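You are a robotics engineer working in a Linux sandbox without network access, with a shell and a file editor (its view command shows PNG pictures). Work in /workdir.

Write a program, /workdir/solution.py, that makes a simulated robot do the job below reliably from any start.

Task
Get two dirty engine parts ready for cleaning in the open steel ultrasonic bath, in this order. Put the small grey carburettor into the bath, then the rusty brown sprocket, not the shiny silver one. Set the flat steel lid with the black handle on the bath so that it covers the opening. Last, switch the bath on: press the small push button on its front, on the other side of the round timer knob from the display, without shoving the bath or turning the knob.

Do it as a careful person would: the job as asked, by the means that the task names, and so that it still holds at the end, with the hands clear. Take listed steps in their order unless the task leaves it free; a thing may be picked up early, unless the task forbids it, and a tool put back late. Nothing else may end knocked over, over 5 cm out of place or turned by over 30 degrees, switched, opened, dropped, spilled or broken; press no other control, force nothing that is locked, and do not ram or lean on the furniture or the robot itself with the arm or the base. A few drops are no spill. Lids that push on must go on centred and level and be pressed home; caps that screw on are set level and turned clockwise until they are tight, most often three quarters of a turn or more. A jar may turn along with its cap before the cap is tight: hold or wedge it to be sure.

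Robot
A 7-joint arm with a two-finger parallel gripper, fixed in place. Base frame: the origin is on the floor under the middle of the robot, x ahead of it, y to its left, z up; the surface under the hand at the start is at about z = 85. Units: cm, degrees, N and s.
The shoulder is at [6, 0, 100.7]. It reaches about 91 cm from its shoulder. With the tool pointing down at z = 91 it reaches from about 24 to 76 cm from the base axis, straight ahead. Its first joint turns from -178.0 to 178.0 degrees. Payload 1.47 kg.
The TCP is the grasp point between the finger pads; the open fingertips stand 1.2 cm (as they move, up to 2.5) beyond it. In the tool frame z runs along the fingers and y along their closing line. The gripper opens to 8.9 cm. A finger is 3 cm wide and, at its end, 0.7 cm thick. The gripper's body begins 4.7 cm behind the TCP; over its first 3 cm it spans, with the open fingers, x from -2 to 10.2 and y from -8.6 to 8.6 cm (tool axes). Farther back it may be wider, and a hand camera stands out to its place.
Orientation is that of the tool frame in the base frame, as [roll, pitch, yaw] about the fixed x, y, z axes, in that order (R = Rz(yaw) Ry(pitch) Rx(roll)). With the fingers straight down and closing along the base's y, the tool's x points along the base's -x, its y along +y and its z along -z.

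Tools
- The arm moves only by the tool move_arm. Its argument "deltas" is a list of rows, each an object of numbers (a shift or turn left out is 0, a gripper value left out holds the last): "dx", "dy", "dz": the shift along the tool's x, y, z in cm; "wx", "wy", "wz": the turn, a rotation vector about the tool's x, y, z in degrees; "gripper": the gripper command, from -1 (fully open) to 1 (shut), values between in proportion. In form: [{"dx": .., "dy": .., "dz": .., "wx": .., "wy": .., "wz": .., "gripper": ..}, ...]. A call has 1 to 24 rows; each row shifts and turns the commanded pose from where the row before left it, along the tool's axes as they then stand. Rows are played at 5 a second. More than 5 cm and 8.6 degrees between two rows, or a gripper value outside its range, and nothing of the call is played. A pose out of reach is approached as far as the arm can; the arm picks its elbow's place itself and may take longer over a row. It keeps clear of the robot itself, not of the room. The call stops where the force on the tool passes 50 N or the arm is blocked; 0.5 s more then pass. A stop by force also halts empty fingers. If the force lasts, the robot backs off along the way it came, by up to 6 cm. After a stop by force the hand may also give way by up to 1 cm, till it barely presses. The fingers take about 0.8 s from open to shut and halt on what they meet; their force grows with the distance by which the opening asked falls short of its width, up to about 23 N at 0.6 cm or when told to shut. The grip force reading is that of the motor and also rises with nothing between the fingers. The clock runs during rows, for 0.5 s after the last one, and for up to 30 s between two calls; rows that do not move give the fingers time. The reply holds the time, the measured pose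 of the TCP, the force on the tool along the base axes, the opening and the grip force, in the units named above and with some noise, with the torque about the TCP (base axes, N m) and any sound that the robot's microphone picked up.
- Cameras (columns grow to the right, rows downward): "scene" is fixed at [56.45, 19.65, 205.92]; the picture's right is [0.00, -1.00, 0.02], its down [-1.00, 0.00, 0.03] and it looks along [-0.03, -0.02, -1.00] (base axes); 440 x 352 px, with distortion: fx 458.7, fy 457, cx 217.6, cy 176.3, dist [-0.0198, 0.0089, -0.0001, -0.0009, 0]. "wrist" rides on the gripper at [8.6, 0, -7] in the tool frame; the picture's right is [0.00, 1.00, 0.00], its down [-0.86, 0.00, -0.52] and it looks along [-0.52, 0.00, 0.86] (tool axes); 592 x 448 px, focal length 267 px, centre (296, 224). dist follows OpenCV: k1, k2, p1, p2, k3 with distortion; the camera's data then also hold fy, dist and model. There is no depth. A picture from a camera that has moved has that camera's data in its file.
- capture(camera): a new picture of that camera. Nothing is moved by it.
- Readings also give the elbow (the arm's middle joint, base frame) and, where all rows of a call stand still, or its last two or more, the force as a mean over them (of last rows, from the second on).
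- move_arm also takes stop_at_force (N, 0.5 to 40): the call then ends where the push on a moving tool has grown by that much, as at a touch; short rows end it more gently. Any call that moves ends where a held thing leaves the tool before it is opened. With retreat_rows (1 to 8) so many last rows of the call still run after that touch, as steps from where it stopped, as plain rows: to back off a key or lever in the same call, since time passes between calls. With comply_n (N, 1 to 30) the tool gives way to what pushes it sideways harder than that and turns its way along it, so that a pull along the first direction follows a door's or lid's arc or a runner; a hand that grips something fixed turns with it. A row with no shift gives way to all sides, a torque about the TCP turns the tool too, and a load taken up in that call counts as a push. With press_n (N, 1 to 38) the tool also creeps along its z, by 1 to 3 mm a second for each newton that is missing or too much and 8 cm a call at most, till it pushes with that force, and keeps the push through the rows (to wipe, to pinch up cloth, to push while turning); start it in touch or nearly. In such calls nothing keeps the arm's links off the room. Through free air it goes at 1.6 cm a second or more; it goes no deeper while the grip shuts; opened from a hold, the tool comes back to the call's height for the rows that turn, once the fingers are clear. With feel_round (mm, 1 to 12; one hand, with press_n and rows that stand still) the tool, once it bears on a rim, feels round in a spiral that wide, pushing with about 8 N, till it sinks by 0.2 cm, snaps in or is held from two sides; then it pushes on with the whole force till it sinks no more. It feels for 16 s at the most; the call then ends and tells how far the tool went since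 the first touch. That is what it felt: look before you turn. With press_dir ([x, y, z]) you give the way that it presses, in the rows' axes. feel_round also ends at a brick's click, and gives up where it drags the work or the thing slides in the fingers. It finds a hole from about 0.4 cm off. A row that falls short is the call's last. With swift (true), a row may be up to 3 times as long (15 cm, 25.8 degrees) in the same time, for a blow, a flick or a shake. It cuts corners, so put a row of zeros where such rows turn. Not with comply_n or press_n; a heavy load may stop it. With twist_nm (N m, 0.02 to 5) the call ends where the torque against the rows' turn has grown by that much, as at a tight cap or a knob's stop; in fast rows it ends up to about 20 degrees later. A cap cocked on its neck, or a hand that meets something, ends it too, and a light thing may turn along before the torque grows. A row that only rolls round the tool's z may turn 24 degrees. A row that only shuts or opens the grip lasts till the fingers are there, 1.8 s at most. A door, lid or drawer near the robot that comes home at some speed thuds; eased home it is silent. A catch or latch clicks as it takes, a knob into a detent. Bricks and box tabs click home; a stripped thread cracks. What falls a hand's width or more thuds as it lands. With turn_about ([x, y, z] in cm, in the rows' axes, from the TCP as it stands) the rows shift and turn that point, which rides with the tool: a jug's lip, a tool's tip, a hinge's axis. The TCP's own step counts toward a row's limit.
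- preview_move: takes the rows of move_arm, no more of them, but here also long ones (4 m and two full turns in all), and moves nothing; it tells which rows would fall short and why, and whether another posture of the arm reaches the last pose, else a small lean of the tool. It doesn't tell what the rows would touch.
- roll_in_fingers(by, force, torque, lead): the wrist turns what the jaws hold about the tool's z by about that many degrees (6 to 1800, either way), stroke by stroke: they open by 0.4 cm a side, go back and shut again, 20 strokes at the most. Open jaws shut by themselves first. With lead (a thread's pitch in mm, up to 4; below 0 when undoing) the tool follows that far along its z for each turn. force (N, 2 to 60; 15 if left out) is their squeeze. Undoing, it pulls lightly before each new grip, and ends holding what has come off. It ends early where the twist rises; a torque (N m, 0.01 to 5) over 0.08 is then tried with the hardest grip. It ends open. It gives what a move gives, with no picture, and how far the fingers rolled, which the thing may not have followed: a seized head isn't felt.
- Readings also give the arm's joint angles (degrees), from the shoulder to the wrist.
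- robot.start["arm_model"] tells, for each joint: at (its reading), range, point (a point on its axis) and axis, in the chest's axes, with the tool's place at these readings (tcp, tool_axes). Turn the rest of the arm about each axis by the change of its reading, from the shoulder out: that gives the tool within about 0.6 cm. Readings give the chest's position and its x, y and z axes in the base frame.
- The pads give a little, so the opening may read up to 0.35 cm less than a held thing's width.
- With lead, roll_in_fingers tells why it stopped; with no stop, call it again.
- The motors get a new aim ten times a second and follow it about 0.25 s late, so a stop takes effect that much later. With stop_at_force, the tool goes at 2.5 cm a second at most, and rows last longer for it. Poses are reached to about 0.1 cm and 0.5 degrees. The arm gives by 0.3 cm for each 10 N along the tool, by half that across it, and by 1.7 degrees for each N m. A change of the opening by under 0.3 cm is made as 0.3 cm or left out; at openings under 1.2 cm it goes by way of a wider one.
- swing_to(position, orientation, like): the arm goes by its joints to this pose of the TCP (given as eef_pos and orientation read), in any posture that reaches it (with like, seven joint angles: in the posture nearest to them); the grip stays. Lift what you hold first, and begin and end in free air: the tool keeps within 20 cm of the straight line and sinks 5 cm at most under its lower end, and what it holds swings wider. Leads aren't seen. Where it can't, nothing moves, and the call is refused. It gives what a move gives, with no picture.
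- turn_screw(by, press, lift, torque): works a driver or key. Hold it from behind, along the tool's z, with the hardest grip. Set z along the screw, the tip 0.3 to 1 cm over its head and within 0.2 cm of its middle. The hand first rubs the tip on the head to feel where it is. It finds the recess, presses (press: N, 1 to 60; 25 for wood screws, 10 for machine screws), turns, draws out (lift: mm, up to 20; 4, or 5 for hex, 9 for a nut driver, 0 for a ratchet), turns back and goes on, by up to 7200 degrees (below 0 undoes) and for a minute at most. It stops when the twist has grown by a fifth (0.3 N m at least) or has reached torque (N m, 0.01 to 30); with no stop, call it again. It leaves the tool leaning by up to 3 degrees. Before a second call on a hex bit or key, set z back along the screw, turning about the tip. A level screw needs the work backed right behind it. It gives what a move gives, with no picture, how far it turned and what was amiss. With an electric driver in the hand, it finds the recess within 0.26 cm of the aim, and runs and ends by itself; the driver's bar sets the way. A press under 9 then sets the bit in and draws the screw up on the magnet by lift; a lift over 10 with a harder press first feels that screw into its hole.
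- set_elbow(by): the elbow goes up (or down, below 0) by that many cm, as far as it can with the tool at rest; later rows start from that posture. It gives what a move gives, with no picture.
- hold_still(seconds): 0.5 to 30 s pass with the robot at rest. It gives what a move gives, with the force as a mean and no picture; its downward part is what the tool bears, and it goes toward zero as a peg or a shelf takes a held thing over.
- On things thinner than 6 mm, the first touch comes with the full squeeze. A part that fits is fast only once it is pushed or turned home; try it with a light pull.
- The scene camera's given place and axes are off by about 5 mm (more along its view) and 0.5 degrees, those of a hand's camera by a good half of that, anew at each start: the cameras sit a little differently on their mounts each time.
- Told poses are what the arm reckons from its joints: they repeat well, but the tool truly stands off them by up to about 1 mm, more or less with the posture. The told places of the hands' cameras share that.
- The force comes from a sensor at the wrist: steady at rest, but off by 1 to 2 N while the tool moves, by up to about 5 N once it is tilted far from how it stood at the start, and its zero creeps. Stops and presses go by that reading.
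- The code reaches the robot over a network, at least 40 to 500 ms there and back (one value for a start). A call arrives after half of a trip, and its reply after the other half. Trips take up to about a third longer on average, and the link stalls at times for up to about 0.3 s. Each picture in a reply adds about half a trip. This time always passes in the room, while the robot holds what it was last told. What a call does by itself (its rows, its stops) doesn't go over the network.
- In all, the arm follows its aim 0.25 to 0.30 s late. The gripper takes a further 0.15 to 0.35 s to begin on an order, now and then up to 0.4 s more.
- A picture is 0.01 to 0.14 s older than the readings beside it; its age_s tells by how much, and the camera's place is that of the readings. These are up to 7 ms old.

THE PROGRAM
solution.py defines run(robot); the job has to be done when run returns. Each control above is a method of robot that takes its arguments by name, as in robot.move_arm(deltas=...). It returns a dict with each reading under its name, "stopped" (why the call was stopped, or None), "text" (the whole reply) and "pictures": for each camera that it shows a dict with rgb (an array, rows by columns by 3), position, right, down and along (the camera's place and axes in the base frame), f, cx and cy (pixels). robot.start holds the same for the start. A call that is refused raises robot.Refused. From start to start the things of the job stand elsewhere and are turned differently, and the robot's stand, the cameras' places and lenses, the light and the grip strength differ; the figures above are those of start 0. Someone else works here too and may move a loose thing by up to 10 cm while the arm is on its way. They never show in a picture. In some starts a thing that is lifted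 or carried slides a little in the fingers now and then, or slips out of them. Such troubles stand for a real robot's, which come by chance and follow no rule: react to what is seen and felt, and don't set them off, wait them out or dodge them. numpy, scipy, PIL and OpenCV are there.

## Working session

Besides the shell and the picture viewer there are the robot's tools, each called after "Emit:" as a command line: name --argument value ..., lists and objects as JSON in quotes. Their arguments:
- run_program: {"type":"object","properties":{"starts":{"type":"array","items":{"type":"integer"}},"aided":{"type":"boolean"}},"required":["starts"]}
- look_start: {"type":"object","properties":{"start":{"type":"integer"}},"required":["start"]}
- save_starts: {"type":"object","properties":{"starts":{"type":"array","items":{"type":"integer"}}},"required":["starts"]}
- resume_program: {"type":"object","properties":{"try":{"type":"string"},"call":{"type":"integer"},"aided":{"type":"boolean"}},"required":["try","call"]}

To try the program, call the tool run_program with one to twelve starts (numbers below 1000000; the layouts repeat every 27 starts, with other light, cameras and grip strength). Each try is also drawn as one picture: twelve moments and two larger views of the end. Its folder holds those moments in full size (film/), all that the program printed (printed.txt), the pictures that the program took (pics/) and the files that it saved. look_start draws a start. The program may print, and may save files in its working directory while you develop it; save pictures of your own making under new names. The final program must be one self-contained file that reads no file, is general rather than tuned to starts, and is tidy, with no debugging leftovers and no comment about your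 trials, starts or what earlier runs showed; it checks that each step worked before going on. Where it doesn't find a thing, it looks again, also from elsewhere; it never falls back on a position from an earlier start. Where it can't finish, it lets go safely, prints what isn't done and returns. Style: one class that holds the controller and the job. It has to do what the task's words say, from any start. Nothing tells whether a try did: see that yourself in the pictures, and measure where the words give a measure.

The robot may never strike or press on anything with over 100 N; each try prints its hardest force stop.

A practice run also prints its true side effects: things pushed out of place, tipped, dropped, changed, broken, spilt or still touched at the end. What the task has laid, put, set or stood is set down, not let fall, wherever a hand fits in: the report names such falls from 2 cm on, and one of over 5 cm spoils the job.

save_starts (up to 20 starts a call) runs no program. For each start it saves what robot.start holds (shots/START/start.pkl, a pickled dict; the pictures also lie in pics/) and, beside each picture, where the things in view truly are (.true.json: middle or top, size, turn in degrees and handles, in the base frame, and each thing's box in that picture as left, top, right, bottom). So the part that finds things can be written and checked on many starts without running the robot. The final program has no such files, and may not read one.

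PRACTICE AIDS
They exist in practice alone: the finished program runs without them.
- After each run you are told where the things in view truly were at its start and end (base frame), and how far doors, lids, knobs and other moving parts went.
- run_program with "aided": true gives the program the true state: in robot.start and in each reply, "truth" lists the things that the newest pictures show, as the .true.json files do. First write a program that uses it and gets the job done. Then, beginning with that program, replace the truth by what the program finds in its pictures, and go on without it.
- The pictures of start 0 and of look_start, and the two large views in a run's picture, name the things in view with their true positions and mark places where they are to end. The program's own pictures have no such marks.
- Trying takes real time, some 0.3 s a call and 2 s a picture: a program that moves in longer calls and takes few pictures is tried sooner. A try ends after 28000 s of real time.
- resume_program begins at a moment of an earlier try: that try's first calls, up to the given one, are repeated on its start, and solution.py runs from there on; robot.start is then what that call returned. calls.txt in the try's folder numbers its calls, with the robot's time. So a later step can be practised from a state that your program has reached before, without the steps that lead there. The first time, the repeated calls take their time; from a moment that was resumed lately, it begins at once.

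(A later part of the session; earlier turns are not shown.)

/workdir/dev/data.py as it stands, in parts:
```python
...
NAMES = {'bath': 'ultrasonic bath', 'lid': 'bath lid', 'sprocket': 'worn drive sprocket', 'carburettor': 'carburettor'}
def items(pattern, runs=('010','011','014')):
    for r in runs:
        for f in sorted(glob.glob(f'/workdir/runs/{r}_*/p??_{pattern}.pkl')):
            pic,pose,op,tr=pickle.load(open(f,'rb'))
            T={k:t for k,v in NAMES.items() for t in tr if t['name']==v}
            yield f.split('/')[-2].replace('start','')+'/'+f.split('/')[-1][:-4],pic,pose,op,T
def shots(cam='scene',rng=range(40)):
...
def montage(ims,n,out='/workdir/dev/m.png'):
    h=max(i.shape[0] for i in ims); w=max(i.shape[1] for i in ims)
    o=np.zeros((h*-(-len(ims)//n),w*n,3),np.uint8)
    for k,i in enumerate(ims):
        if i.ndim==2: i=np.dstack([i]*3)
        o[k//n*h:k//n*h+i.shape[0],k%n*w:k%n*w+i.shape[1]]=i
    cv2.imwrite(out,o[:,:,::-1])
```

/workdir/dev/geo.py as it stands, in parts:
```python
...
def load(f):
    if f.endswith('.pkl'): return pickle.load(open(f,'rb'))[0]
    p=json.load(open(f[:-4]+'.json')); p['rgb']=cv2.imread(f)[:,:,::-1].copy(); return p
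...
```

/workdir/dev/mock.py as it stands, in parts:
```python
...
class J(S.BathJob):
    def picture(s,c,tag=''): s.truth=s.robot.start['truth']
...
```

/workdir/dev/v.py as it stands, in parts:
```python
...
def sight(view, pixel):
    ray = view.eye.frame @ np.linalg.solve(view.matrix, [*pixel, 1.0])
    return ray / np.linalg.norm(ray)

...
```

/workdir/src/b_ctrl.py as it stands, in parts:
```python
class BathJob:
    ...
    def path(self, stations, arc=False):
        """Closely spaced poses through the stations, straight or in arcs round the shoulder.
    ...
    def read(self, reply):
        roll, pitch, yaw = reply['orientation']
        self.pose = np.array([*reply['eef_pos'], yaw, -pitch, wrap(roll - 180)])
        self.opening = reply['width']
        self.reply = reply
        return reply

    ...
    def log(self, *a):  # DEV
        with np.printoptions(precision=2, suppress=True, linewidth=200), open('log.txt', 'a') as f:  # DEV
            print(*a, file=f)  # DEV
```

View /workdir/dev/m.png

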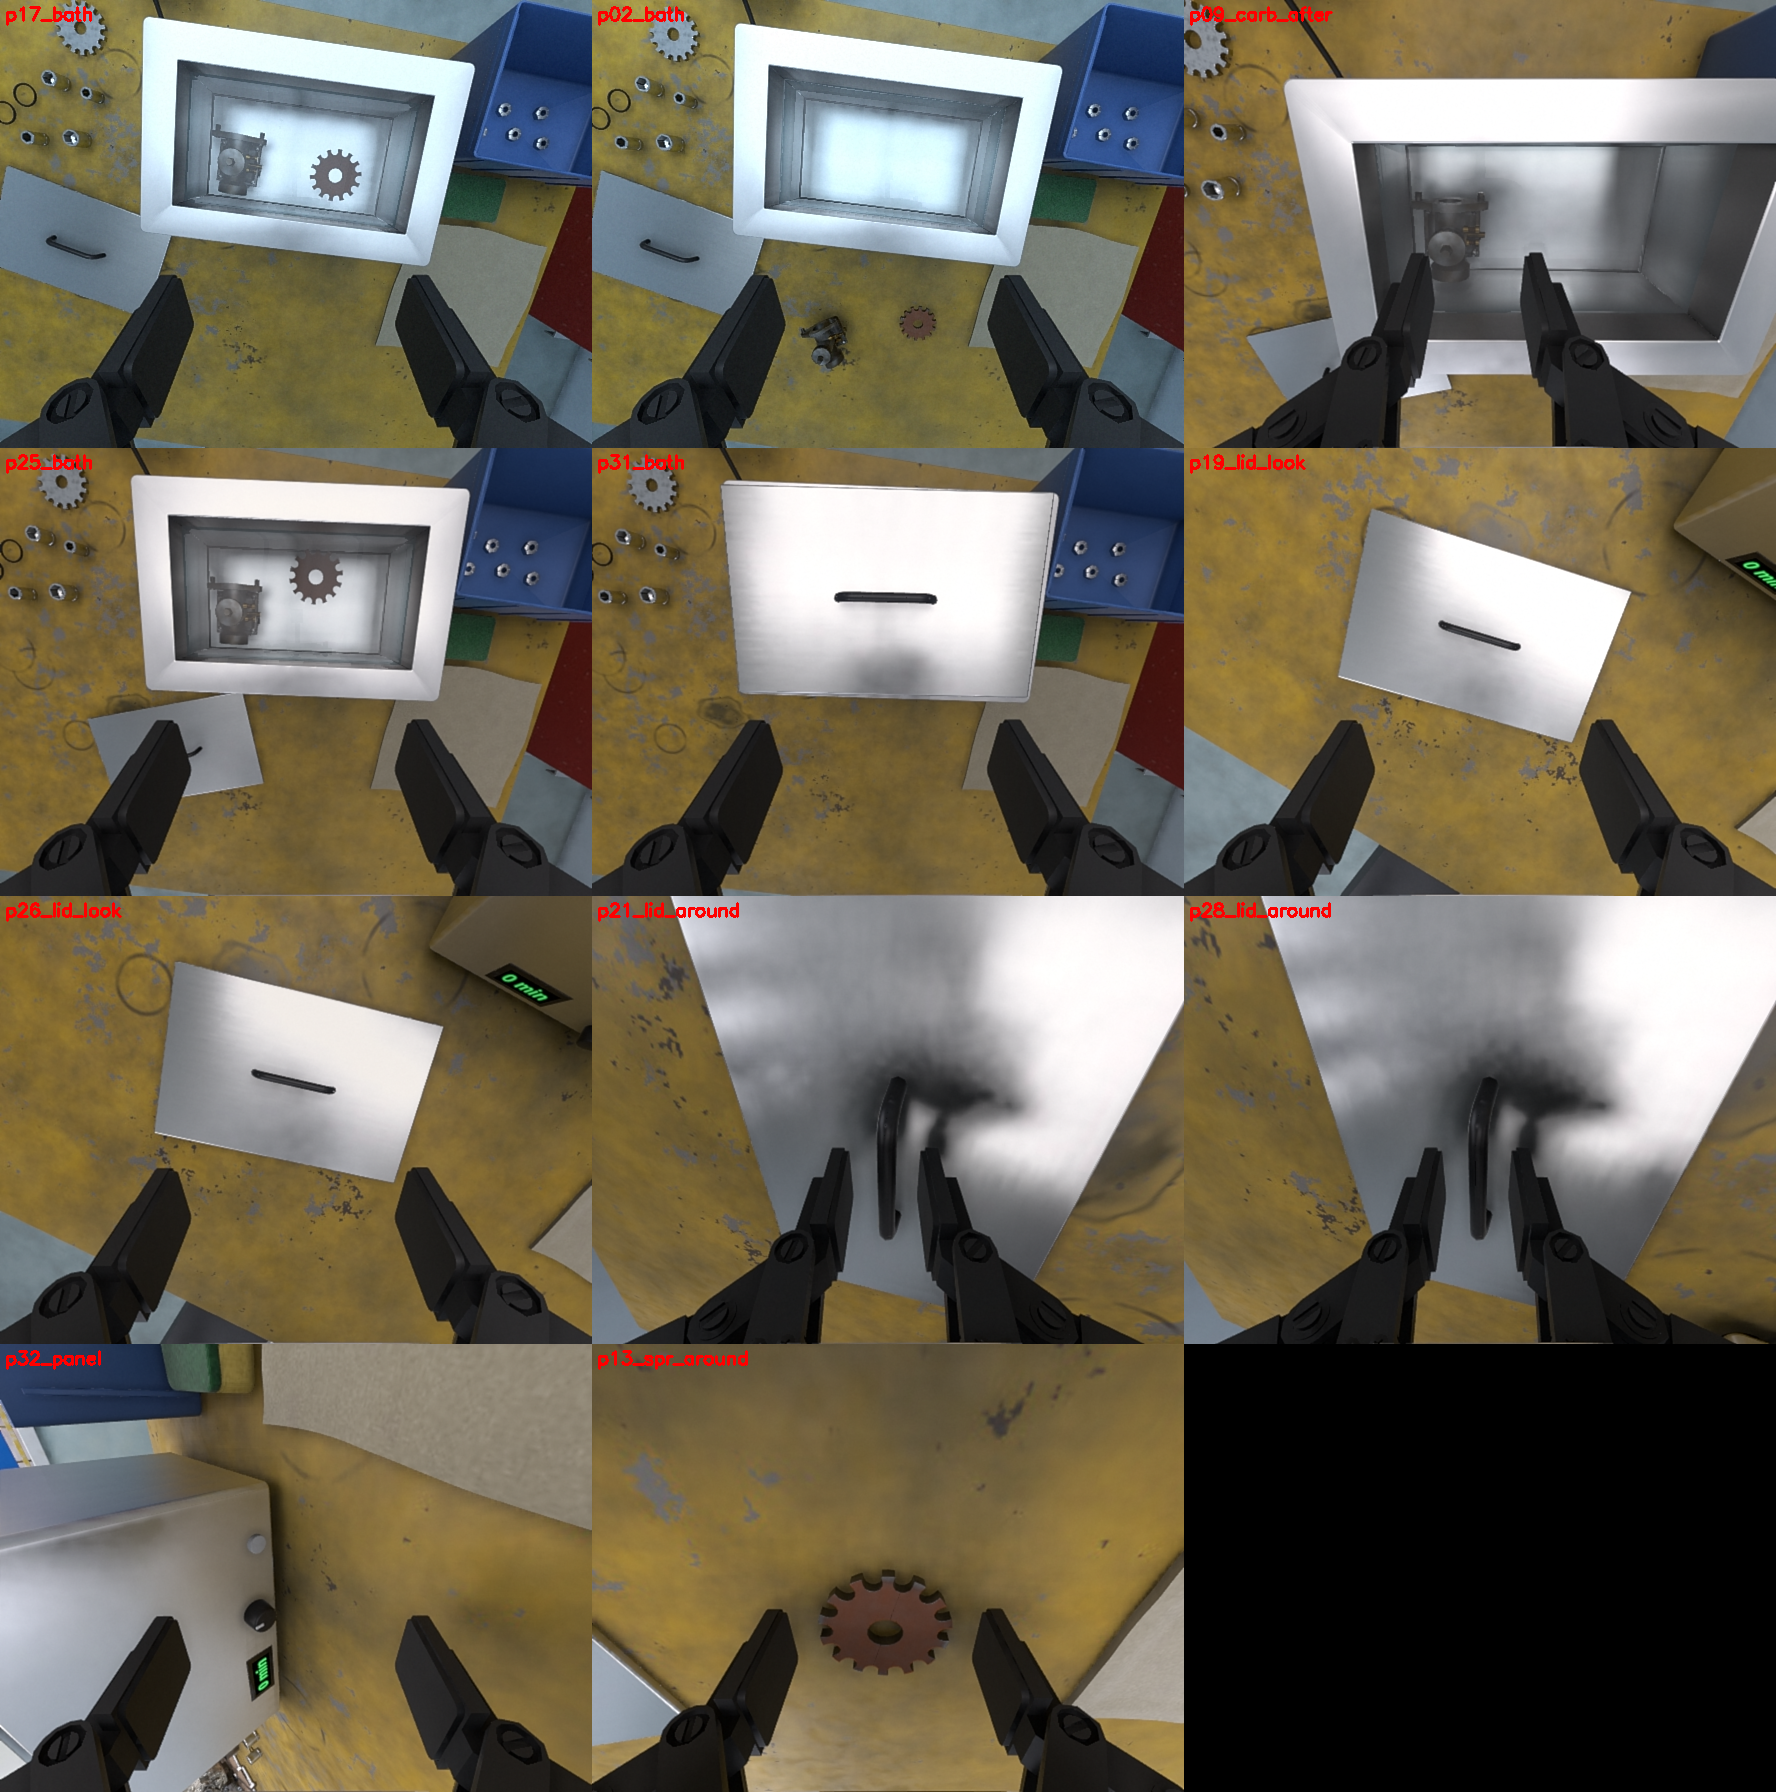

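```bash
cd /workdir && mkdir -p src_old && cp src/* src_old/
rm src/*.py
cat > src/a_head.py <<'E'
"""Load an ultrasonic bath with a carburettor and a sprocket, cover it and switch it on.

Lengths are in cm and angles in degrees, in the robot's base frame.

A pose of the tool is (x, y, z, heading, pitch, lean). With the last three at
zero the fingers point down and the hand camera stands toward +x. The heading
turns the hand about the vertical, the pitch tips the fingers toward the
camera's side and the lean tips them to its left, along their closing line.

A thing's place is the origin and the axes of its own frame. The bath's own x
runs to the right along its front and its y from the front to the back.
"""
import functools
import itertools
from collections import namedtuple

import cv2
import numpy as np
from scipy.optimize import least_squares
from scipy.spatial import ConvexHull
from scipy.spatial.transform import Rotation

# The arm and the hand.
ARM_SPAN = 64.7          # shoulder to wrist, all but stretched
WRIST_BACK = 24.7        # the wrist behind the TCP
WRIST_ASIDE = 7.6        # and beside the tool's axis
WRIST_GIRTH = 6.5
FULL_OPENING = 8.9
EYE = np.array([8.6, 0.0, -7.0])

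# The bench's top, and the things' measures from the middles of their feet.
BENCH = 85.0
RIM = 18.0
RIM_HALF = (13.5, 8.8)
TANK_HALF = (10.75, 6.0)
TANK_FLOOR = 6.0
LID_HALF = (13.1, 8.4)
LID_TOP = 0.5
HANDLE = 2.65
HANDLE_WIDTH = 0.9
SPROCKET_RADIUS = 3.05
SPROCKET_TOP = 0.6

Place = namedtuple('Place', 'origin frame')
# A picture without distortion, the mask of its usable pixels, and its camera's place and matrix.
View = namedtuple('View', 'rgb clear eye matrix')
# A way to take a thing: the tool's pose, the thing's width there and the opening to come in with.
Grasp = namedtuple('Grasp', 'merit pose width opening')
# A thing in the fingers: the tool's pose as it was taken, and its place and outline in the tool's frame.
Held = namedtuple('Held', 'name pose width place outline')


class Setback(Exception):
    """A step did not work out."""


# ---------------------------------------------------------------- geometry

def wrap(angle, period=360.0):
    return (angle + period / 2) % period - period / 2


def along(yaw):
    return np.array([np.cos(np.radians(yaw)), np.sin(np.radians(yaw)), 0.0])


def spin(yaw):
    return np.column_stack([along(yaw), along(yaw + 90), [0, 0, 1]])


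def upright(point, yaw):
    return Place(np.array(point, float), spin(yaw))


def yaw_of(place):
    return np.degrees(np.arctan2(place.frame[1, 0], place.frame[0, 0]))


def tilt_of(place):
    return np.degrees(np.arccos(np.clip(place.frame[2, 2], -1, 1)))


def to_base(place, points):
    return np.asarray(points, float) @ place.frame.T + place.origin


def to_own(place, points):
    return (np.asarray(points, float) - place.origin) @ place.frame


def nudged(place, change):
    """A place shifted by three numbers and turned by the rotation vector after them."""
    return Place(place.origin + change[:3], cv2.Rodrigues(np.radians(change[3:6]))[0] @ place.frame)


def apart(point, other):
    """The distance between two points, seen from above."""
    return np.linalg.norm(np.asarray(point)[..., :2] - np.asarray(other)[..., :2], axis=-1)


def axes(poses):
    """The tool's axes, as matrix columns, at one pose or at many."""
    poses = np.asarray(poses, float)
    angles = np.stack([180 + poses[..., 5], -poses[..., 4], poses[..., 3]], -1)
    return Rotation.from_euler('xyz', angles, degrees=True).as_matrix()


def tool_place(pose):
    return Place(pose[:3], axes(pose))


def angles_of(frame):
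    """The heading, pitch and lean that give the tool these axes."""
    roll, pitch, yaw = Rotation.from_matrix(frame).as_euler('xyz', degrees=True)
    return yaw, -pitch, wrap(roll - 180)


def pose_at(point, heading, pitch=0.0, lean=0.0, tool_point=(0, 0, 0)):
    """The pose that brings a point of the tool's frame to a point of the room; also for many at once."""
    pose = np.stack(np.broadcast_arrays(*np.asarray(point, float).T, heading, pitch, lean), -1)
    pose[..., :3] -= axes(pose) @ np.asarray(tool_point, float)
    return pose


def shifted(pose, shift):
    return pose + np.r_[shift, 0, 0, 0]


def raised(pose, height):
    return shifted(pose, [0, 0, height])


def fingertip(opening):
    """How far the fingertips stand beyond the TCP; their links swing on an arc."""
    return np.sqrt(5.5 ** 2 - (opening / 2 - 0.9) ** 2) - 3.0


# ------------------------------------------------------------------ shapes

def lattice(*ranges):
    return np.array(list(itertools.product(*ranges)), float)


def span(start, end, pitch):
    return np.linspace(start, end, 2 + int(abs(end - start) / pitch))


def block(low, high, pitch=0.25):
    return lattice(*(span(start, end, pitch) for start, end in zip(low, high)))


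def drum(axis, start, end, radius, aside=0.0):
    """Points on a cylinder along one of the axes."""
    points = [np.roll([run, *(size * along(angle)[:2])], axis) for run in span(start, end, 0.25)
              for size in (radius, radius / 2) for angle in range(0, 360, 12)]
    return np.array(points) + [0, aside, 0]


def corners(points):
    return points[ConvexHull(points).vertices]


def rectangle(half, z):
    return np.array([(x * half[0], y * half[1], z) for x, y in [(1, 1), (-1, 1), (-1, -1), (1, -1), (1, 1)]])


def dashes(*lines, pitch=0.6):
    """Short pieces along polylines, as pairs of points, leaving out the corners."""
    pieces = []
    for line in lines:
        for start, end in zip(line, line[1:]):
            points = np.linspace(start, end, 4 + int(np.linalg.norm(end - start) / pitch))[1:-1]
            pieces += zip(points, points[1:])
    return np.array(pieces)


# The things, in convex parts. The carburettor's origin is the middle of its bore.
PARTS = {
    'bath': [block(low, high, 30) for low, high in [
        ((-13.6, -8.9, 0), (13.6, 8.9, TANK_FLOOR)), ((2, -10.8, 1.9), (4.6, -8, 4.5)),     # body, knob
        ((-13.6, -8.9, 0), (-TANK_HALF[0], 8.9, RIM)), ((TANK_HALF[0], -8.9, 0), (13.6, 8.9, RIM)),
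        ((-13.6, -8.9, 0), (13.6, -TANK_HALF[1], RIM)), ((-13.6, TANK_HALF[1], 0), (13.6, 8.9, RIM))]],
    'carburettor': [
        block((-2, -2, -3.85), (2, 2, -1.6)), block((-2.25, -2.25, -1.6), (2.25, 2.25, -1.3)),  # bowl
        drum(0, -2.3, 2.3, 1.4), drum(0, -3.55, -2.3, 1.78),                                    # bore, bell
        np.vstack([drum(0, 2.3, 2.9, 1.9), drum(0, 2.3, 2.9, 0.6, 2.4), drum(0, 2.3, 2.9, 0.6, -2.4)]),
        drum(0, 2.9, 3.55, 0.25, 2.4), drum(0, 2.9, 3.55, 0.25, -2.4),                          # flange, studs
        drum(2, 0, 2.6, 1.2), drum(2, 2.6, 3.35, 1.4), drum(2, 3.35, 4.75, 0.38)],              # tower
    'sprocket': [drum(2, 0, SPROCKET_TOP, SPROCKET_RADIUS)],
    'lid': [block((-LID_HALF[0], -LID_HALF[1], 0), (*LID_HALF, LID_TOP), 2.5),
            block((-4.5, -0.45, LID_TOP), (4.5, 0.45, 3.1), 10)]}
CORNERS = {name: [corners(part) for part in parts] for name, parts in PARTS.items()}
BOXES = {name: [(part.min(0), part.max(0)) for part in parts] for name, parts in PARTS.items()}
OUTLINES = {'carburettor': corners(np.vstack(PARTS['carburettor']))[::2],
            'sprocket': drum(2, 0, 0.1, SPROCKET_RADIUS)[:30], 'lid': PARTS['lid'][0][::2]}

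# Edges, each with its brighter side on the left.
RIM_EDGES = dashes(rectangle(RIM_HALF, RIM), rectangle(TANK_HALF, RIM)[::-1])
PLATE_EDGES = dashes(rectangle(LID_HALF, LID_TOP - 0.1))
HANDLE_EDGES = dashes(rectangle((4.4, HANDLE_WIDTH / 2), HANDLE)[::-1], pitch=0.25)


E
cat > src/b_vision.py <<'E'
# ---------------------------------------------------------------- pictures

GRID = np.arange(-96, 96, 0.5)      # the cells of a plan, along x and along y
# For the small parts: the height of the middle, the radius of the core and of a ring round it.
BLOBS = {'carburettor': (3.85, 2.8, 5.5, 7.5), 'sprocket': (SPROCKET_TOP, 2.6, 3.8, 5.5)}


def undistorted(picture):
    matrix = np.array([[picture['f'], 0, picture['cx'] - 0.5],
                       [0, picture.get('fy', picture['f']), picture['cy'] - 0.5], [0, 0, 1]])
    lens = np.array(picture.get('dist', np.zeros(5)), float)
    rgb = cv2.undistort(np.ascontiguousarray(picture['rgb']), matrix, lens)
    clear = np.zeros(rgb.shape[:2], np.uint8)
    clear[3:-3, 3:-3] = 1
    frame = np.column_stack([picture['right'], picture['down'], picture['along']])
    return View(rgb, clear, Place(np.array(picture['position'], float), frame), matrix)


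def remounted(view, error):
    """The view of a camera that stands off its told place by an error along its own axes."""
    return view._replace(eye=Place(to_base(view.eye, error), view.eye.frame))


def project(view, points):
    own = to_own(view.eye, points) @ view.matrix.T
    return own[..., :2] / np.maximum(own[..., 2:], 0.1)


def sample(image, pixels):
    pixels = np.asarray(pixels, np.float32)
    return cv2.remap(image, pixels[..., 0], pixels[..., 1], cv2.INTER_LINEAR)


def silhouette(view, place, parts):
    mask = np.zeros(view.clear.shape, np.uint8)
    for part in parts:
        pixels = project(view, to_base(place, part))
        cv2.fillConvexPoly(mask, cv2.convexHull((8 * pixels).astype(np.int32)), 1, shift=3)
    return mask


def without(view, place, parts):
    """A view with some parts masked out."""
    return view._replace(clear=view.clear & ~silhouette(view, place, parts))


def closeup(view, point, half=7.0, size=112):
    """A square cut-out round a point of the room."""
    pixel = project(view, point)
    scale = size / 2 / half * to_own(view.eye, point)[2] / view.matrix[0, 0]
    warp = np.array([[scale, 0, size / 2 - scale * pixel[0]], [0, scale, size / 2 - scale * pixel[1]], [0, 0, 1]])
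    rgb, clear = (cv2.warpAffine(image, warp[:2], (size, size)) for image in (view.rgb, view.clear))
    return View(rgb, clear, view.eye, warp @ view.matrix)


def plan(view, image, z):
    """An image redrawn as a plan of the level z, and where that level is in sight."""
    points = np.dstack([*np.meshgrid(GRID, GRID), np.full((len(GRID), len(GRID)), z)])
    pixels = project(view, points)
    return sample(image, pixels), sample(view.clear, pixels) * (to_own(view.eye, points)[..., 2] > 1)


def peaks(score, least):
    """The local maxima of a plan, as (row, column)."""
    return np.argwhere((score >= cv2.dilate(score, np.ones((15, 15)))) & (score > least))


def ramp(value, low, high):
    return np.clip((value - low) / (high - low), 0, 1).astype(np.float32)


def steeliness(view):
    """A grey picture in which steel is brighter than the yellow bench."""
    return cv2.GaussianBlur(view.rgb.astype(np.float32) @ np.float32([0.15, 0.15, 0.7]), (0, 0), 0.8)


def yellow(view):
    red, green, blue = np.moveaxis(view.rgb.astype(np.float32), 2, 0)
    return (blue < 0.65 * green) & (red > 0.9 * green) & (red < 1.5 * green) & (view.clear > 0)


def likeness(name, view):
    """How much each pixel has the colour of a small part, from 0 to 1, judged against the bench's."""
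    bench = yellow(view)
    ground = np.median(view.rgb[bench if bench.mean() > 0.01 else view.clear > 0], axis=0) + 10
    colours = cv2.GaussianBlur(view.rgb.astype(np.float32), (0, 0), 0.7) + 10
    red, green, blue = np.moveaxis(colours, 2, 0)
    if name == 'sprocket':
        slope = np.log(ground[0] / ground[1]) / max(0.4, np.log(ground[1] / ground[2]))
        rust = np.log(red / green) - slope * np.abs(np.log(green / blue))
        return ramp(rust, 0.1, 0.25) * ramp(green / red, 0.35, 0.45)
    top = colours.max(2)
    return (ramp(top / ground[0], 0.85, 0.55) * ramp(blue / top, 0.35, 0.55)
            * ramp(red / top, 0.65, 0.8) * ramp(green / top, 0.68, 0.8))


def spot_blobs(name, view, level):
    """Where a small part may lie on a level, as (score, place): its colour within, none round it."""
    height, core, near, far = BLOBS[name]
    image, seen = plan(view, likeness(name, view), level + height)
    radius = np.hypot(*np.mgrid[-16:17, -16:17]) / 2
    means = []
    for region, needed in [(radius <= core, 0.6), ((radius >= near) & (radius <= far), 0.25)]:
        kernel = np.float32(region / region.sum())
        cover = cv2.filter2D(np.float32(seen), -1, kernel)
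        means.append(cv2.filter2D(image * seen, -1, kernel) / np.where(cover > needed, cover, np.nan))
    score = np.nan_to_num(means[0] - 1.5 * means[1]).astype(np.float32)
    foot = CORNERS[name][0][:, 2].min()
    return [(score[row, column], upright([GRID[column], GRID[row], level - foot], 0))
            for row, column in peaks(score, 0.2)]


def spot_outlines(view, outlines, level):
    """Where a thing may stand on a level, as (score, place), by how well all its outlines show."""
    yaws = np.arange(0, 180, 4)
    scores = np.ones((len(yaws), len(GRID), len(GRID)), np.float32)
    for outline in outlines:
        grey, seen = plan(view, steeliness(view), level + outline[0, 0, 2])
        slopes = np.array(np.gradient(cv2.GaussianBlur(grey, (0, 0), 0.8)))[::-1]
        slopes *= cv2.erode(seen, np.ones((7, 7))) / (np.linalg.norm(slopes, axis=0) + 6)
        for yaw, score in zip(yaws, scores):
            pieces = outline @ spin(yaw).T
            lefts = np.cross([0, 0, 1], pieces[:, 1] - pieces[:, 0])
            lefts /= np.linalg.norm(lefts, axis=1, keepdims=True) * len(pieces)
            columns, rows = np.round(2 * pieces.mean(1)[:, :2] + 34).astype(int).T
            kernels = np.zeros((69, 69, 3), np.float32)
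            np.add.at(kernels, (rows, columns), lefts)
            shown = sum(cv2.filter2D(slopes[axis], -1, kernels[..., axis].copy()) for axis in (0, 1))
            score *= np.maximum(shown, 0) ** (1 / len(outlines))
    best = scores.max(0)
    return [(best[row, column], upright([GRID[column], GRID[row], level], yaws[scores[:, row, column].argmax()]))
            for row, column in peaks(best, 0.25)]


E
cat > dev/lib.py <<'E'
import sys; sys.path.insert(0,'/workdir/dev')
from data import *
exec(open('/workdir/src/a_head.py').read()+open('/workdir/src/b_vision.py').read())
mounts=pickle.load(open('/workdir/dev/mounts.pkl','rb'))
E
cat > dev/t9.py <<'E'
import time
from lib import *
from multiprocessing import Pool
def one(n):
    cv2.setNumThreads(1)
    n,s,pic,T=next(shots(rng=[n])); v=undistorted(pic); out={}
    r,p,y=s['orientation']; pose=np.array([*s['eef_pos'],y,-p,wrap(r-180)])
    v=without(v,tool_place(pose),[block((-7,-10,-16),(12,10,3),50)])
    for name in T:
        t=time.time()
        if name=='bath': C=spot_outlines(v,[RIM_EDGES],85.)
        elif name=='lid': C=spot_outlines(v,[PLATE_EDGES,HANDLE_EDGES],85.)
        else:
            b=T['bath']; C=spot_blobs(name,without(v,upright([*b['centre'][:2],85],b['yaw']),CORNERS['bath']),85.)
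            Y,seen=plan(v,yellow(v).astype(np.float32),85.)
            Y=cv2.blur(Y*seen,(31,31))
            C=[(a*min(1,.3+Y[int((b.origin[1]+96)*2),int((b.origin[0]+96)*2)]*1.5),b) for a,b in C]
        C=sorted([(a,b.origin) for a,b in C],key=lambda c:-c[0])
        C=[c for c in C if 22<np.hypot(c[1][0]-6,c[1][1])<(90 if name=='bath' else 80)]
        d=[np.linalg.norm(c[1][:2]-T[name]['centre'][:2]) for c in C]
        k=next((i for i,x in enumerate(d) if x<4),-1)
        oth=[c for i,c in enumerate(C) if d[i]>4]
        out[name]=(k,C[k][0] if k>=0 else 0,d[k] if k>=0 else 9,oth[0][0] if oth else 0,time.time()-t,oth[0][1] if oth else None)
    return out
with Pool(2) as p: R=p.map(one,range(100))
for name in NAMES:
    a=np.array([r[name][:5] for r in R if name in r]); print(name,len(a),'rank',np.bincount(a[:,0].astype(int)+1),'score',np.percentile(a[:,1],[0,5,50]).round(2),'err',np.percentile(a[:,2],[50,95,100]).round(1),'other',np.percentile(a[:,3],[50,95,100]).round(2),a[:,4].mean().round(2))
    print('   ',[(n,r[name][0],round(float(r[name][1]),2),round(float(r[name][3]),2),r[name][5]) for n,r in enumerate(R) if name in r and r[name][0]!=0][:8])
E
cd dev && OMP_NUM_THREADS=1 OPENBLAS_NUM_THREADS=1 python t9.py
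```

```text
bath 100 rank [  0 100] score [0.43 0.73 0.77] err [0.8 1.6 2. ] other [0.36 0.44 0.5 ] 1.33
    []
lid 100 rank [ 1 99] score [0.   0.65 0.8 ] err [0.9 1.8 9. ] other [0.31 0.37 0.41] 2.71
    [(18, -1, 0.0, 0.32, array([70.5, 46. , 85. ]))]
sprocket 100 rank [  0 100] score [0.5  0.69 0.83] err [0.9 1.8 2.2] other [0.13 0.33 0.44] 0.07
    []
carburettor 100 rank [ 0 94  1  3  1  1] score [0.17 0.42 0.7 ] err [1.4 2.8 3.4] other [0.44 0.58 0.73] 0.08
    [(14, 2, 0.46, 0.73, array([16.  , 73.5 , 88.85])), (20, 2, 0.26, 0.37, array([76.  , 33.  , 88.85])), (31, 1, 0.3, 0.34, array([17.  , 20.  , 88.85])), (68, 3, 0.36, 0.67, array([13.5 , 75.  , 88.85])), (74, 4, 0.17, 0.36, array([75.5 , 32.5 , 88.85])), (95, 2, 0.46, 0.66, array([16.  , 75.5 , 88.85]))]
```

```bash
cd /workdir/dev && python - <<'E'
from lib import *
ims=[]
for n,s,pic,T in shots('scene',[14,18,20,74]):
    v=undistorted(pic); ims.append(v.rgb); ims.append((likeness('carburettor',v)*255).astype(np.uint8))
montage(ims,4)
E
```

```text
(no output)
```

View /workdir/dev/m.png

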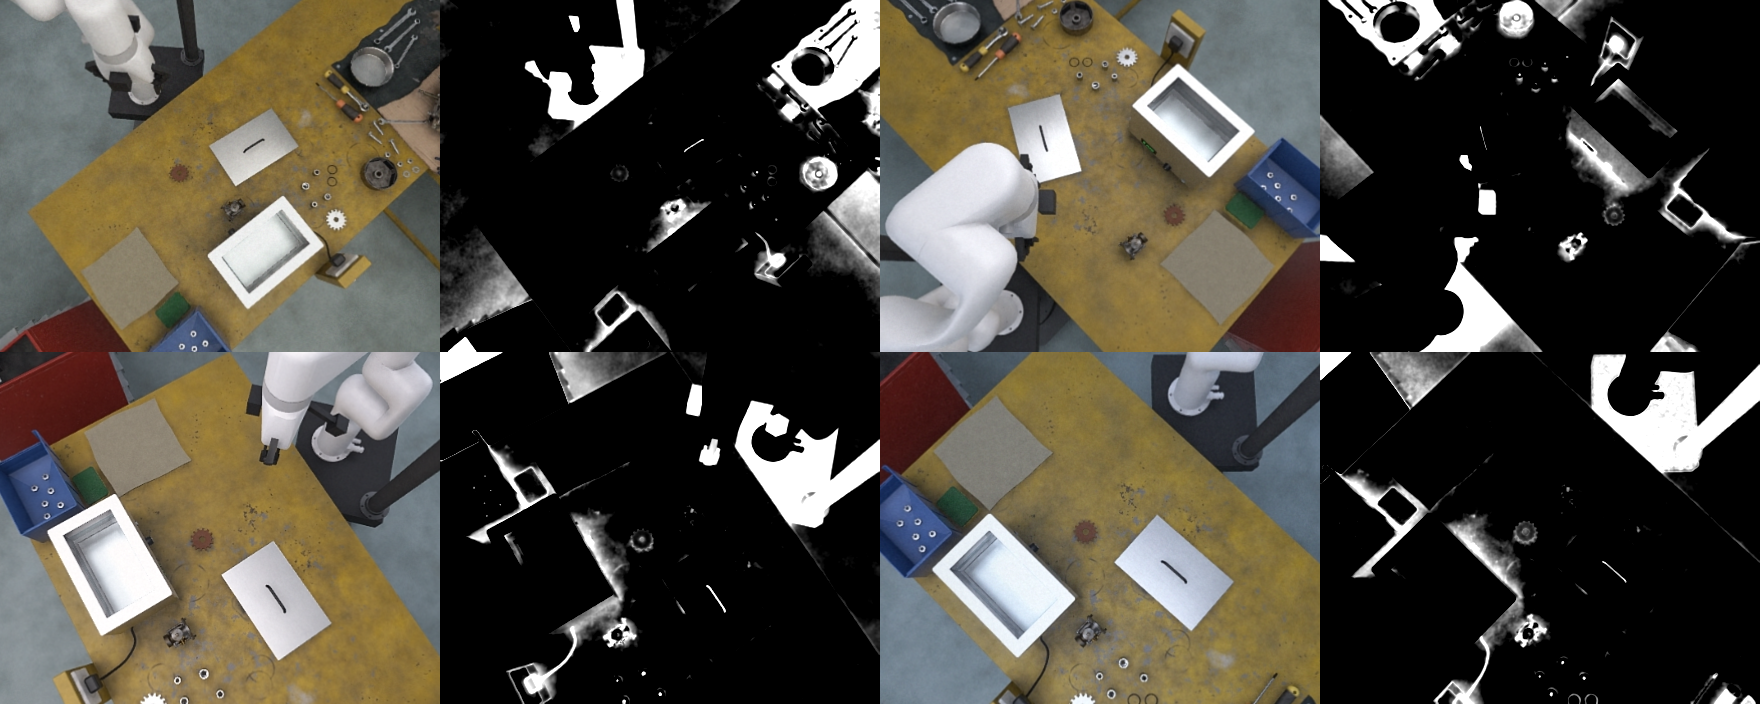

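```bash
cd /workdir/dev && cat > t10.py <<'E'
import lib
from lib import *
V=[]
for n,s,pic,T in shots('scene',range(100)):
    v=undistorted(pic)
    r,p,y=s['orientation']; pose=np.array([*s['eef_pos'],y,-p,wrap(r-180)])
    v=without(v,tool_place(pose),[block((-7,-10,-16),(12,10,3),50)])
    b=T['bath']; V.append((n,without(v,upright([*b['centre'][:2],85],b['yaw']),CORNERS['bath']),T['carburettor']['centre']))
for pat in ('bath','carburettor_look','carb_lying','park'):
    for tag,pic,pose,op,T in items(pat,('011','014')):
        if 'carburettor' in T and T['carburettor']['centre'][2]<91:
            v=undistorted(pic); h=op/2
            v=without(v,tool_place(pose),[block((-2,h-.3,-8),(2,h+2.5,fingertip(op)+.3),50),block((-2,-h-2.5,-8),(2,-h+.3,fingertip(op)+.3),50),block((-2,-9,-8),(2.6,9,-3),50)])
            if 'bath' in T: b=T['bath']; v=without(v,upright([*b['centre'][:2],85],b['yaw']),CORNERS['bath'])
            px=project(v,T['carburettor']['centre'])
            if 20<px[0]<570 and 20<px[1]<430 and v.clear[int(px[1]),int(px[0])]: V.append((tag,v,T['carburettor']['centre']))
def lk(view,a,b,c,d,tex):
    bench = yellow(view)
    ground = np.median(view.rgb[bench if bench.mean() > 0.01 else view.clear > 0], axis=0) + 10
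    colours = cv2.GaussianBlur(view.rgb.astype(np.float32), (0, 0), 0.7) + 10
    red, green, blue = np.moveaxis(colours, 2, 0)
    top = colours.max(2)
    return (ramp(top / ground[0], a,b) * ramp(blue / top, c,d) * ramp(red / top, 0.65, 0.8) * ramp(green / top, 0.68, 0.8))
def spot(view,par):
    a,b,c,d,tex,close,wy=par
    height, core, near, far = BLOBS['carburettor']
    image, seen = plan(view, lk(view,a,b,c,d,tex), 85 + height)
    if tex:
        g=np.log(plan(view,cv2.GaussianBlur(view.rgb.max(2).astype(np.float32),(0,0),.7)+10,85+height)[0]+1)
        e=cv2.morphologyEx(g,cv2.MORPH_GRADIENT,np.ones((5,5)))
        image=image*ramp(e,tex,2*tex)
    if close: image=cv2.morphologyEx(image,cv2.MORPH_CLOSE,np.ones((close,close)))
    radius = np.hypot(*np.mgrid[-16:17, -16:17]) / 2
    means = []
    for region, needed in [(radius <= core, 0.6), ((radius >= near) & (radius <= far), 0.25)]:
        kernel = np.float32(region / region.sum())
        cover = cv2.filter2D(np.float32(seen), -1, kernel)
        means.append(cv2.filter2D(image * seen, -1, kernel) / np.where(cover > needed, cover, np.nan))
    score = np.nan_to_num(means[0] - 1.5 * means[1]).astype(np.float32)
    if wy:
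        Y=cv2.filter2D(plan(view,yellow(view).astype(np.float32),85+height)[0]*seen,-1,kernel)/np.maximum(cover,.25)
        score*=1-wy+wy*np.clip(Y,0,1)
    return sorted([(score[r,c],np.array([GRID[c],GRID[r]])) for r,c in peaks(score,.1) if 22<np.hypot(GRID[c]-6,GRID[r])<80],key=lambda c:-c[0])
for par in [(.85,.55,.35,.55,0,0,0),(.85,.55,.35,.55,0,5,.5),(.95,.65,.5,.7,0,5,.5),(.95,.65,.45,.65,.2,5,.5),(1.1,.75,.5,.7,.2,5,.5),(.85,.55,.35,.55,.25,5,.5),(.85,.55,.35,.55,.25,7,.6),(.95,.65,.45,.65,.2,7,.7)]:
    R=[]
    for tag,v,c in V:
        C=spot(v,par); d=[apart(x[1],c) for x in C]; k=next((i for i,x in enumerate(d) if x<4),-1); o=[x[0] for x,e in zip(C,d) if e>=4]
        R.append((k,C[k][0] if k>=0 else 0,d[k] if k>=0 else 9,o[0] if o else 0))
    R=np.array(R)
    for a in (R[:100],R[100:]): print(par,'rank',np.bincount(a[:,0].astype(int)+1),'score',np.percentile(a[:,1],[0,5,50]).round(2),'err',np.percentile(a[:,2],[50,95,100]).round(1),'other',np.percentile(a[:,3],[50,95,100]).round(2))
    print('     ',[V[i][0] for i in np.flatnonzero(R[:,0]!=0)][:9])
E
python t10.py
```

```text
(0.85, 0.55, 0.35, 0.55, 0, 0, 0) rank [ 0 69 21  7  0  2  0  1] score [0.41 0.52 0.7 ] err [1.4 2.8 3.4] other [0.61 0.83 0.99]
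(0.85, 0.55, 0.35, 0.55, 0, 0, 0) rank [ 0 37 10  1] score [0.45 0.5  0.69] err [1.1 2.2 2.3] other [0.48 0.65 0.99]
      [6, 7, 10, 11, 14, 18, 19, 20, 27]
(0.85, 0.55, 0.35, 0.55, 0, 5, 0.5) rank [ 0 98  1  1] score [0.32 0.49 0.8 ] err [1.2 2.6 3.4] other [0.4  0.57 0.72]
(0.85, 0.55, 0.35, 0.55, 0, 5, 0.5) rank [ 0 45  3] score [0.57 0.63 0.83] err [0.9 1.8 2. ] other [0.51 0.72 0.94]
      [68, 74, '011_2/p03_carburettor_look', '014_15/p03_carburettor_look', '014_17/p03_carburettor_look']
(0.95, 0.65, 0.5, 0.7, 0, 5, 0.5) rank [ 0 96  2  2] score [0.27 0.51 0.8 ] err [1.  2.1 2.4] other [0.36 0.59 0.8 ]
(0.95, 0.65, 0.5, 0.7, 0, 5, 0.5) rank [ 0 47  1] score [0.59 0.64 0.82] err [0.7 1.5 1.8] other [0.34 0.62 0.91]
      [14, 41, 68, 74, '014_17/p03_carburettor_look']
(0.95, 0.65, 0.45, 0.65, 0.2, 5, 0.5) rank [ 0 99  0  0  1] score [0.42 0.61 0.87] err [1.  2.4 2.8] other [0.41 0.56 0.79]
(0.95, 0.65, 0.45, 0.65, 0.2, 5, 0.5) rank [ 0 47  1] score [0.63 0.68 0.85] err [0.7 1.5 1.7] other [0.47 0.72 0.83]
      [68, '014_10/p01_park']
(1.1, 0.75, 0.5, 0.7, 0.2, 5, 0.5) rank [ 0 99  0  0  1] score [0.43 0.61 0.87] err [0.9 2.  2.8] other [0.41 0.6  0.84]
(1.1, 0.75, 0.5, 0.7, 0.2, 5, 0.5) rank [ 0 47  1] score [0.61 0.65 0.85] err [0.7 1.4 1.5] other [0.39 0.72 0.86]
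      [68, '014_10/p01_park']
(0.85, 0.55, 0.35, 0.55, 0.25, 5, 0.5) rank [ 0 99  0  1] score [0.38 0.51 0.81] err [1.2 2.5 3.4] other [0.37 0.51 0.73]
(0.85, 0.55, 0.35, 0.55, 0.25, 5, 0.5) rank [ 0 47  1] score [0.58 0.64 0.84] err [0.8 1.7 1.9] other [0.47 0.66 0.74]
      [68, '014_15/p03_carburettor_look']
(0.85, 0.55, 0.35, 0.55, 0.25, 7, 0.6) rank [ 0 99  0  1] score [0.35 0.52 0.83] err [1.2 2.5 3.4] other [0.35 0.47 0.66]
(0.85, 0.55, 0.35, 0.55, 0.25, 7, 0.6) rank [ 0 47  1] score [0.58 0.66 0.85] err [0.8 1.7 1.9] other [0.49 0.69 0.79]
      [68, '014_15/p03_carburettor_look']
(0.95, 0.65, 0.45, 0.65, 0.2, 7, 0.7) rank [ 0 97  2  0  1] score [0.27 0.51 0.84] err [1.1 2.4 2.8] other [0.36 0.52 0.81]
(0.95, 0.65, 0.45, 0.65, 0.2, 7, 0.7) rank [ 0 44  4] score [0.56 0.58 0.82] err [0.7 1.6 1.7] other [0.44 0.75 0.83]
      [41, 68, 74, '011_2/p03_carburettor_look', '014_15/p03_carburettor_look', '011_2/p01_park', '014_10/p01_park']
```

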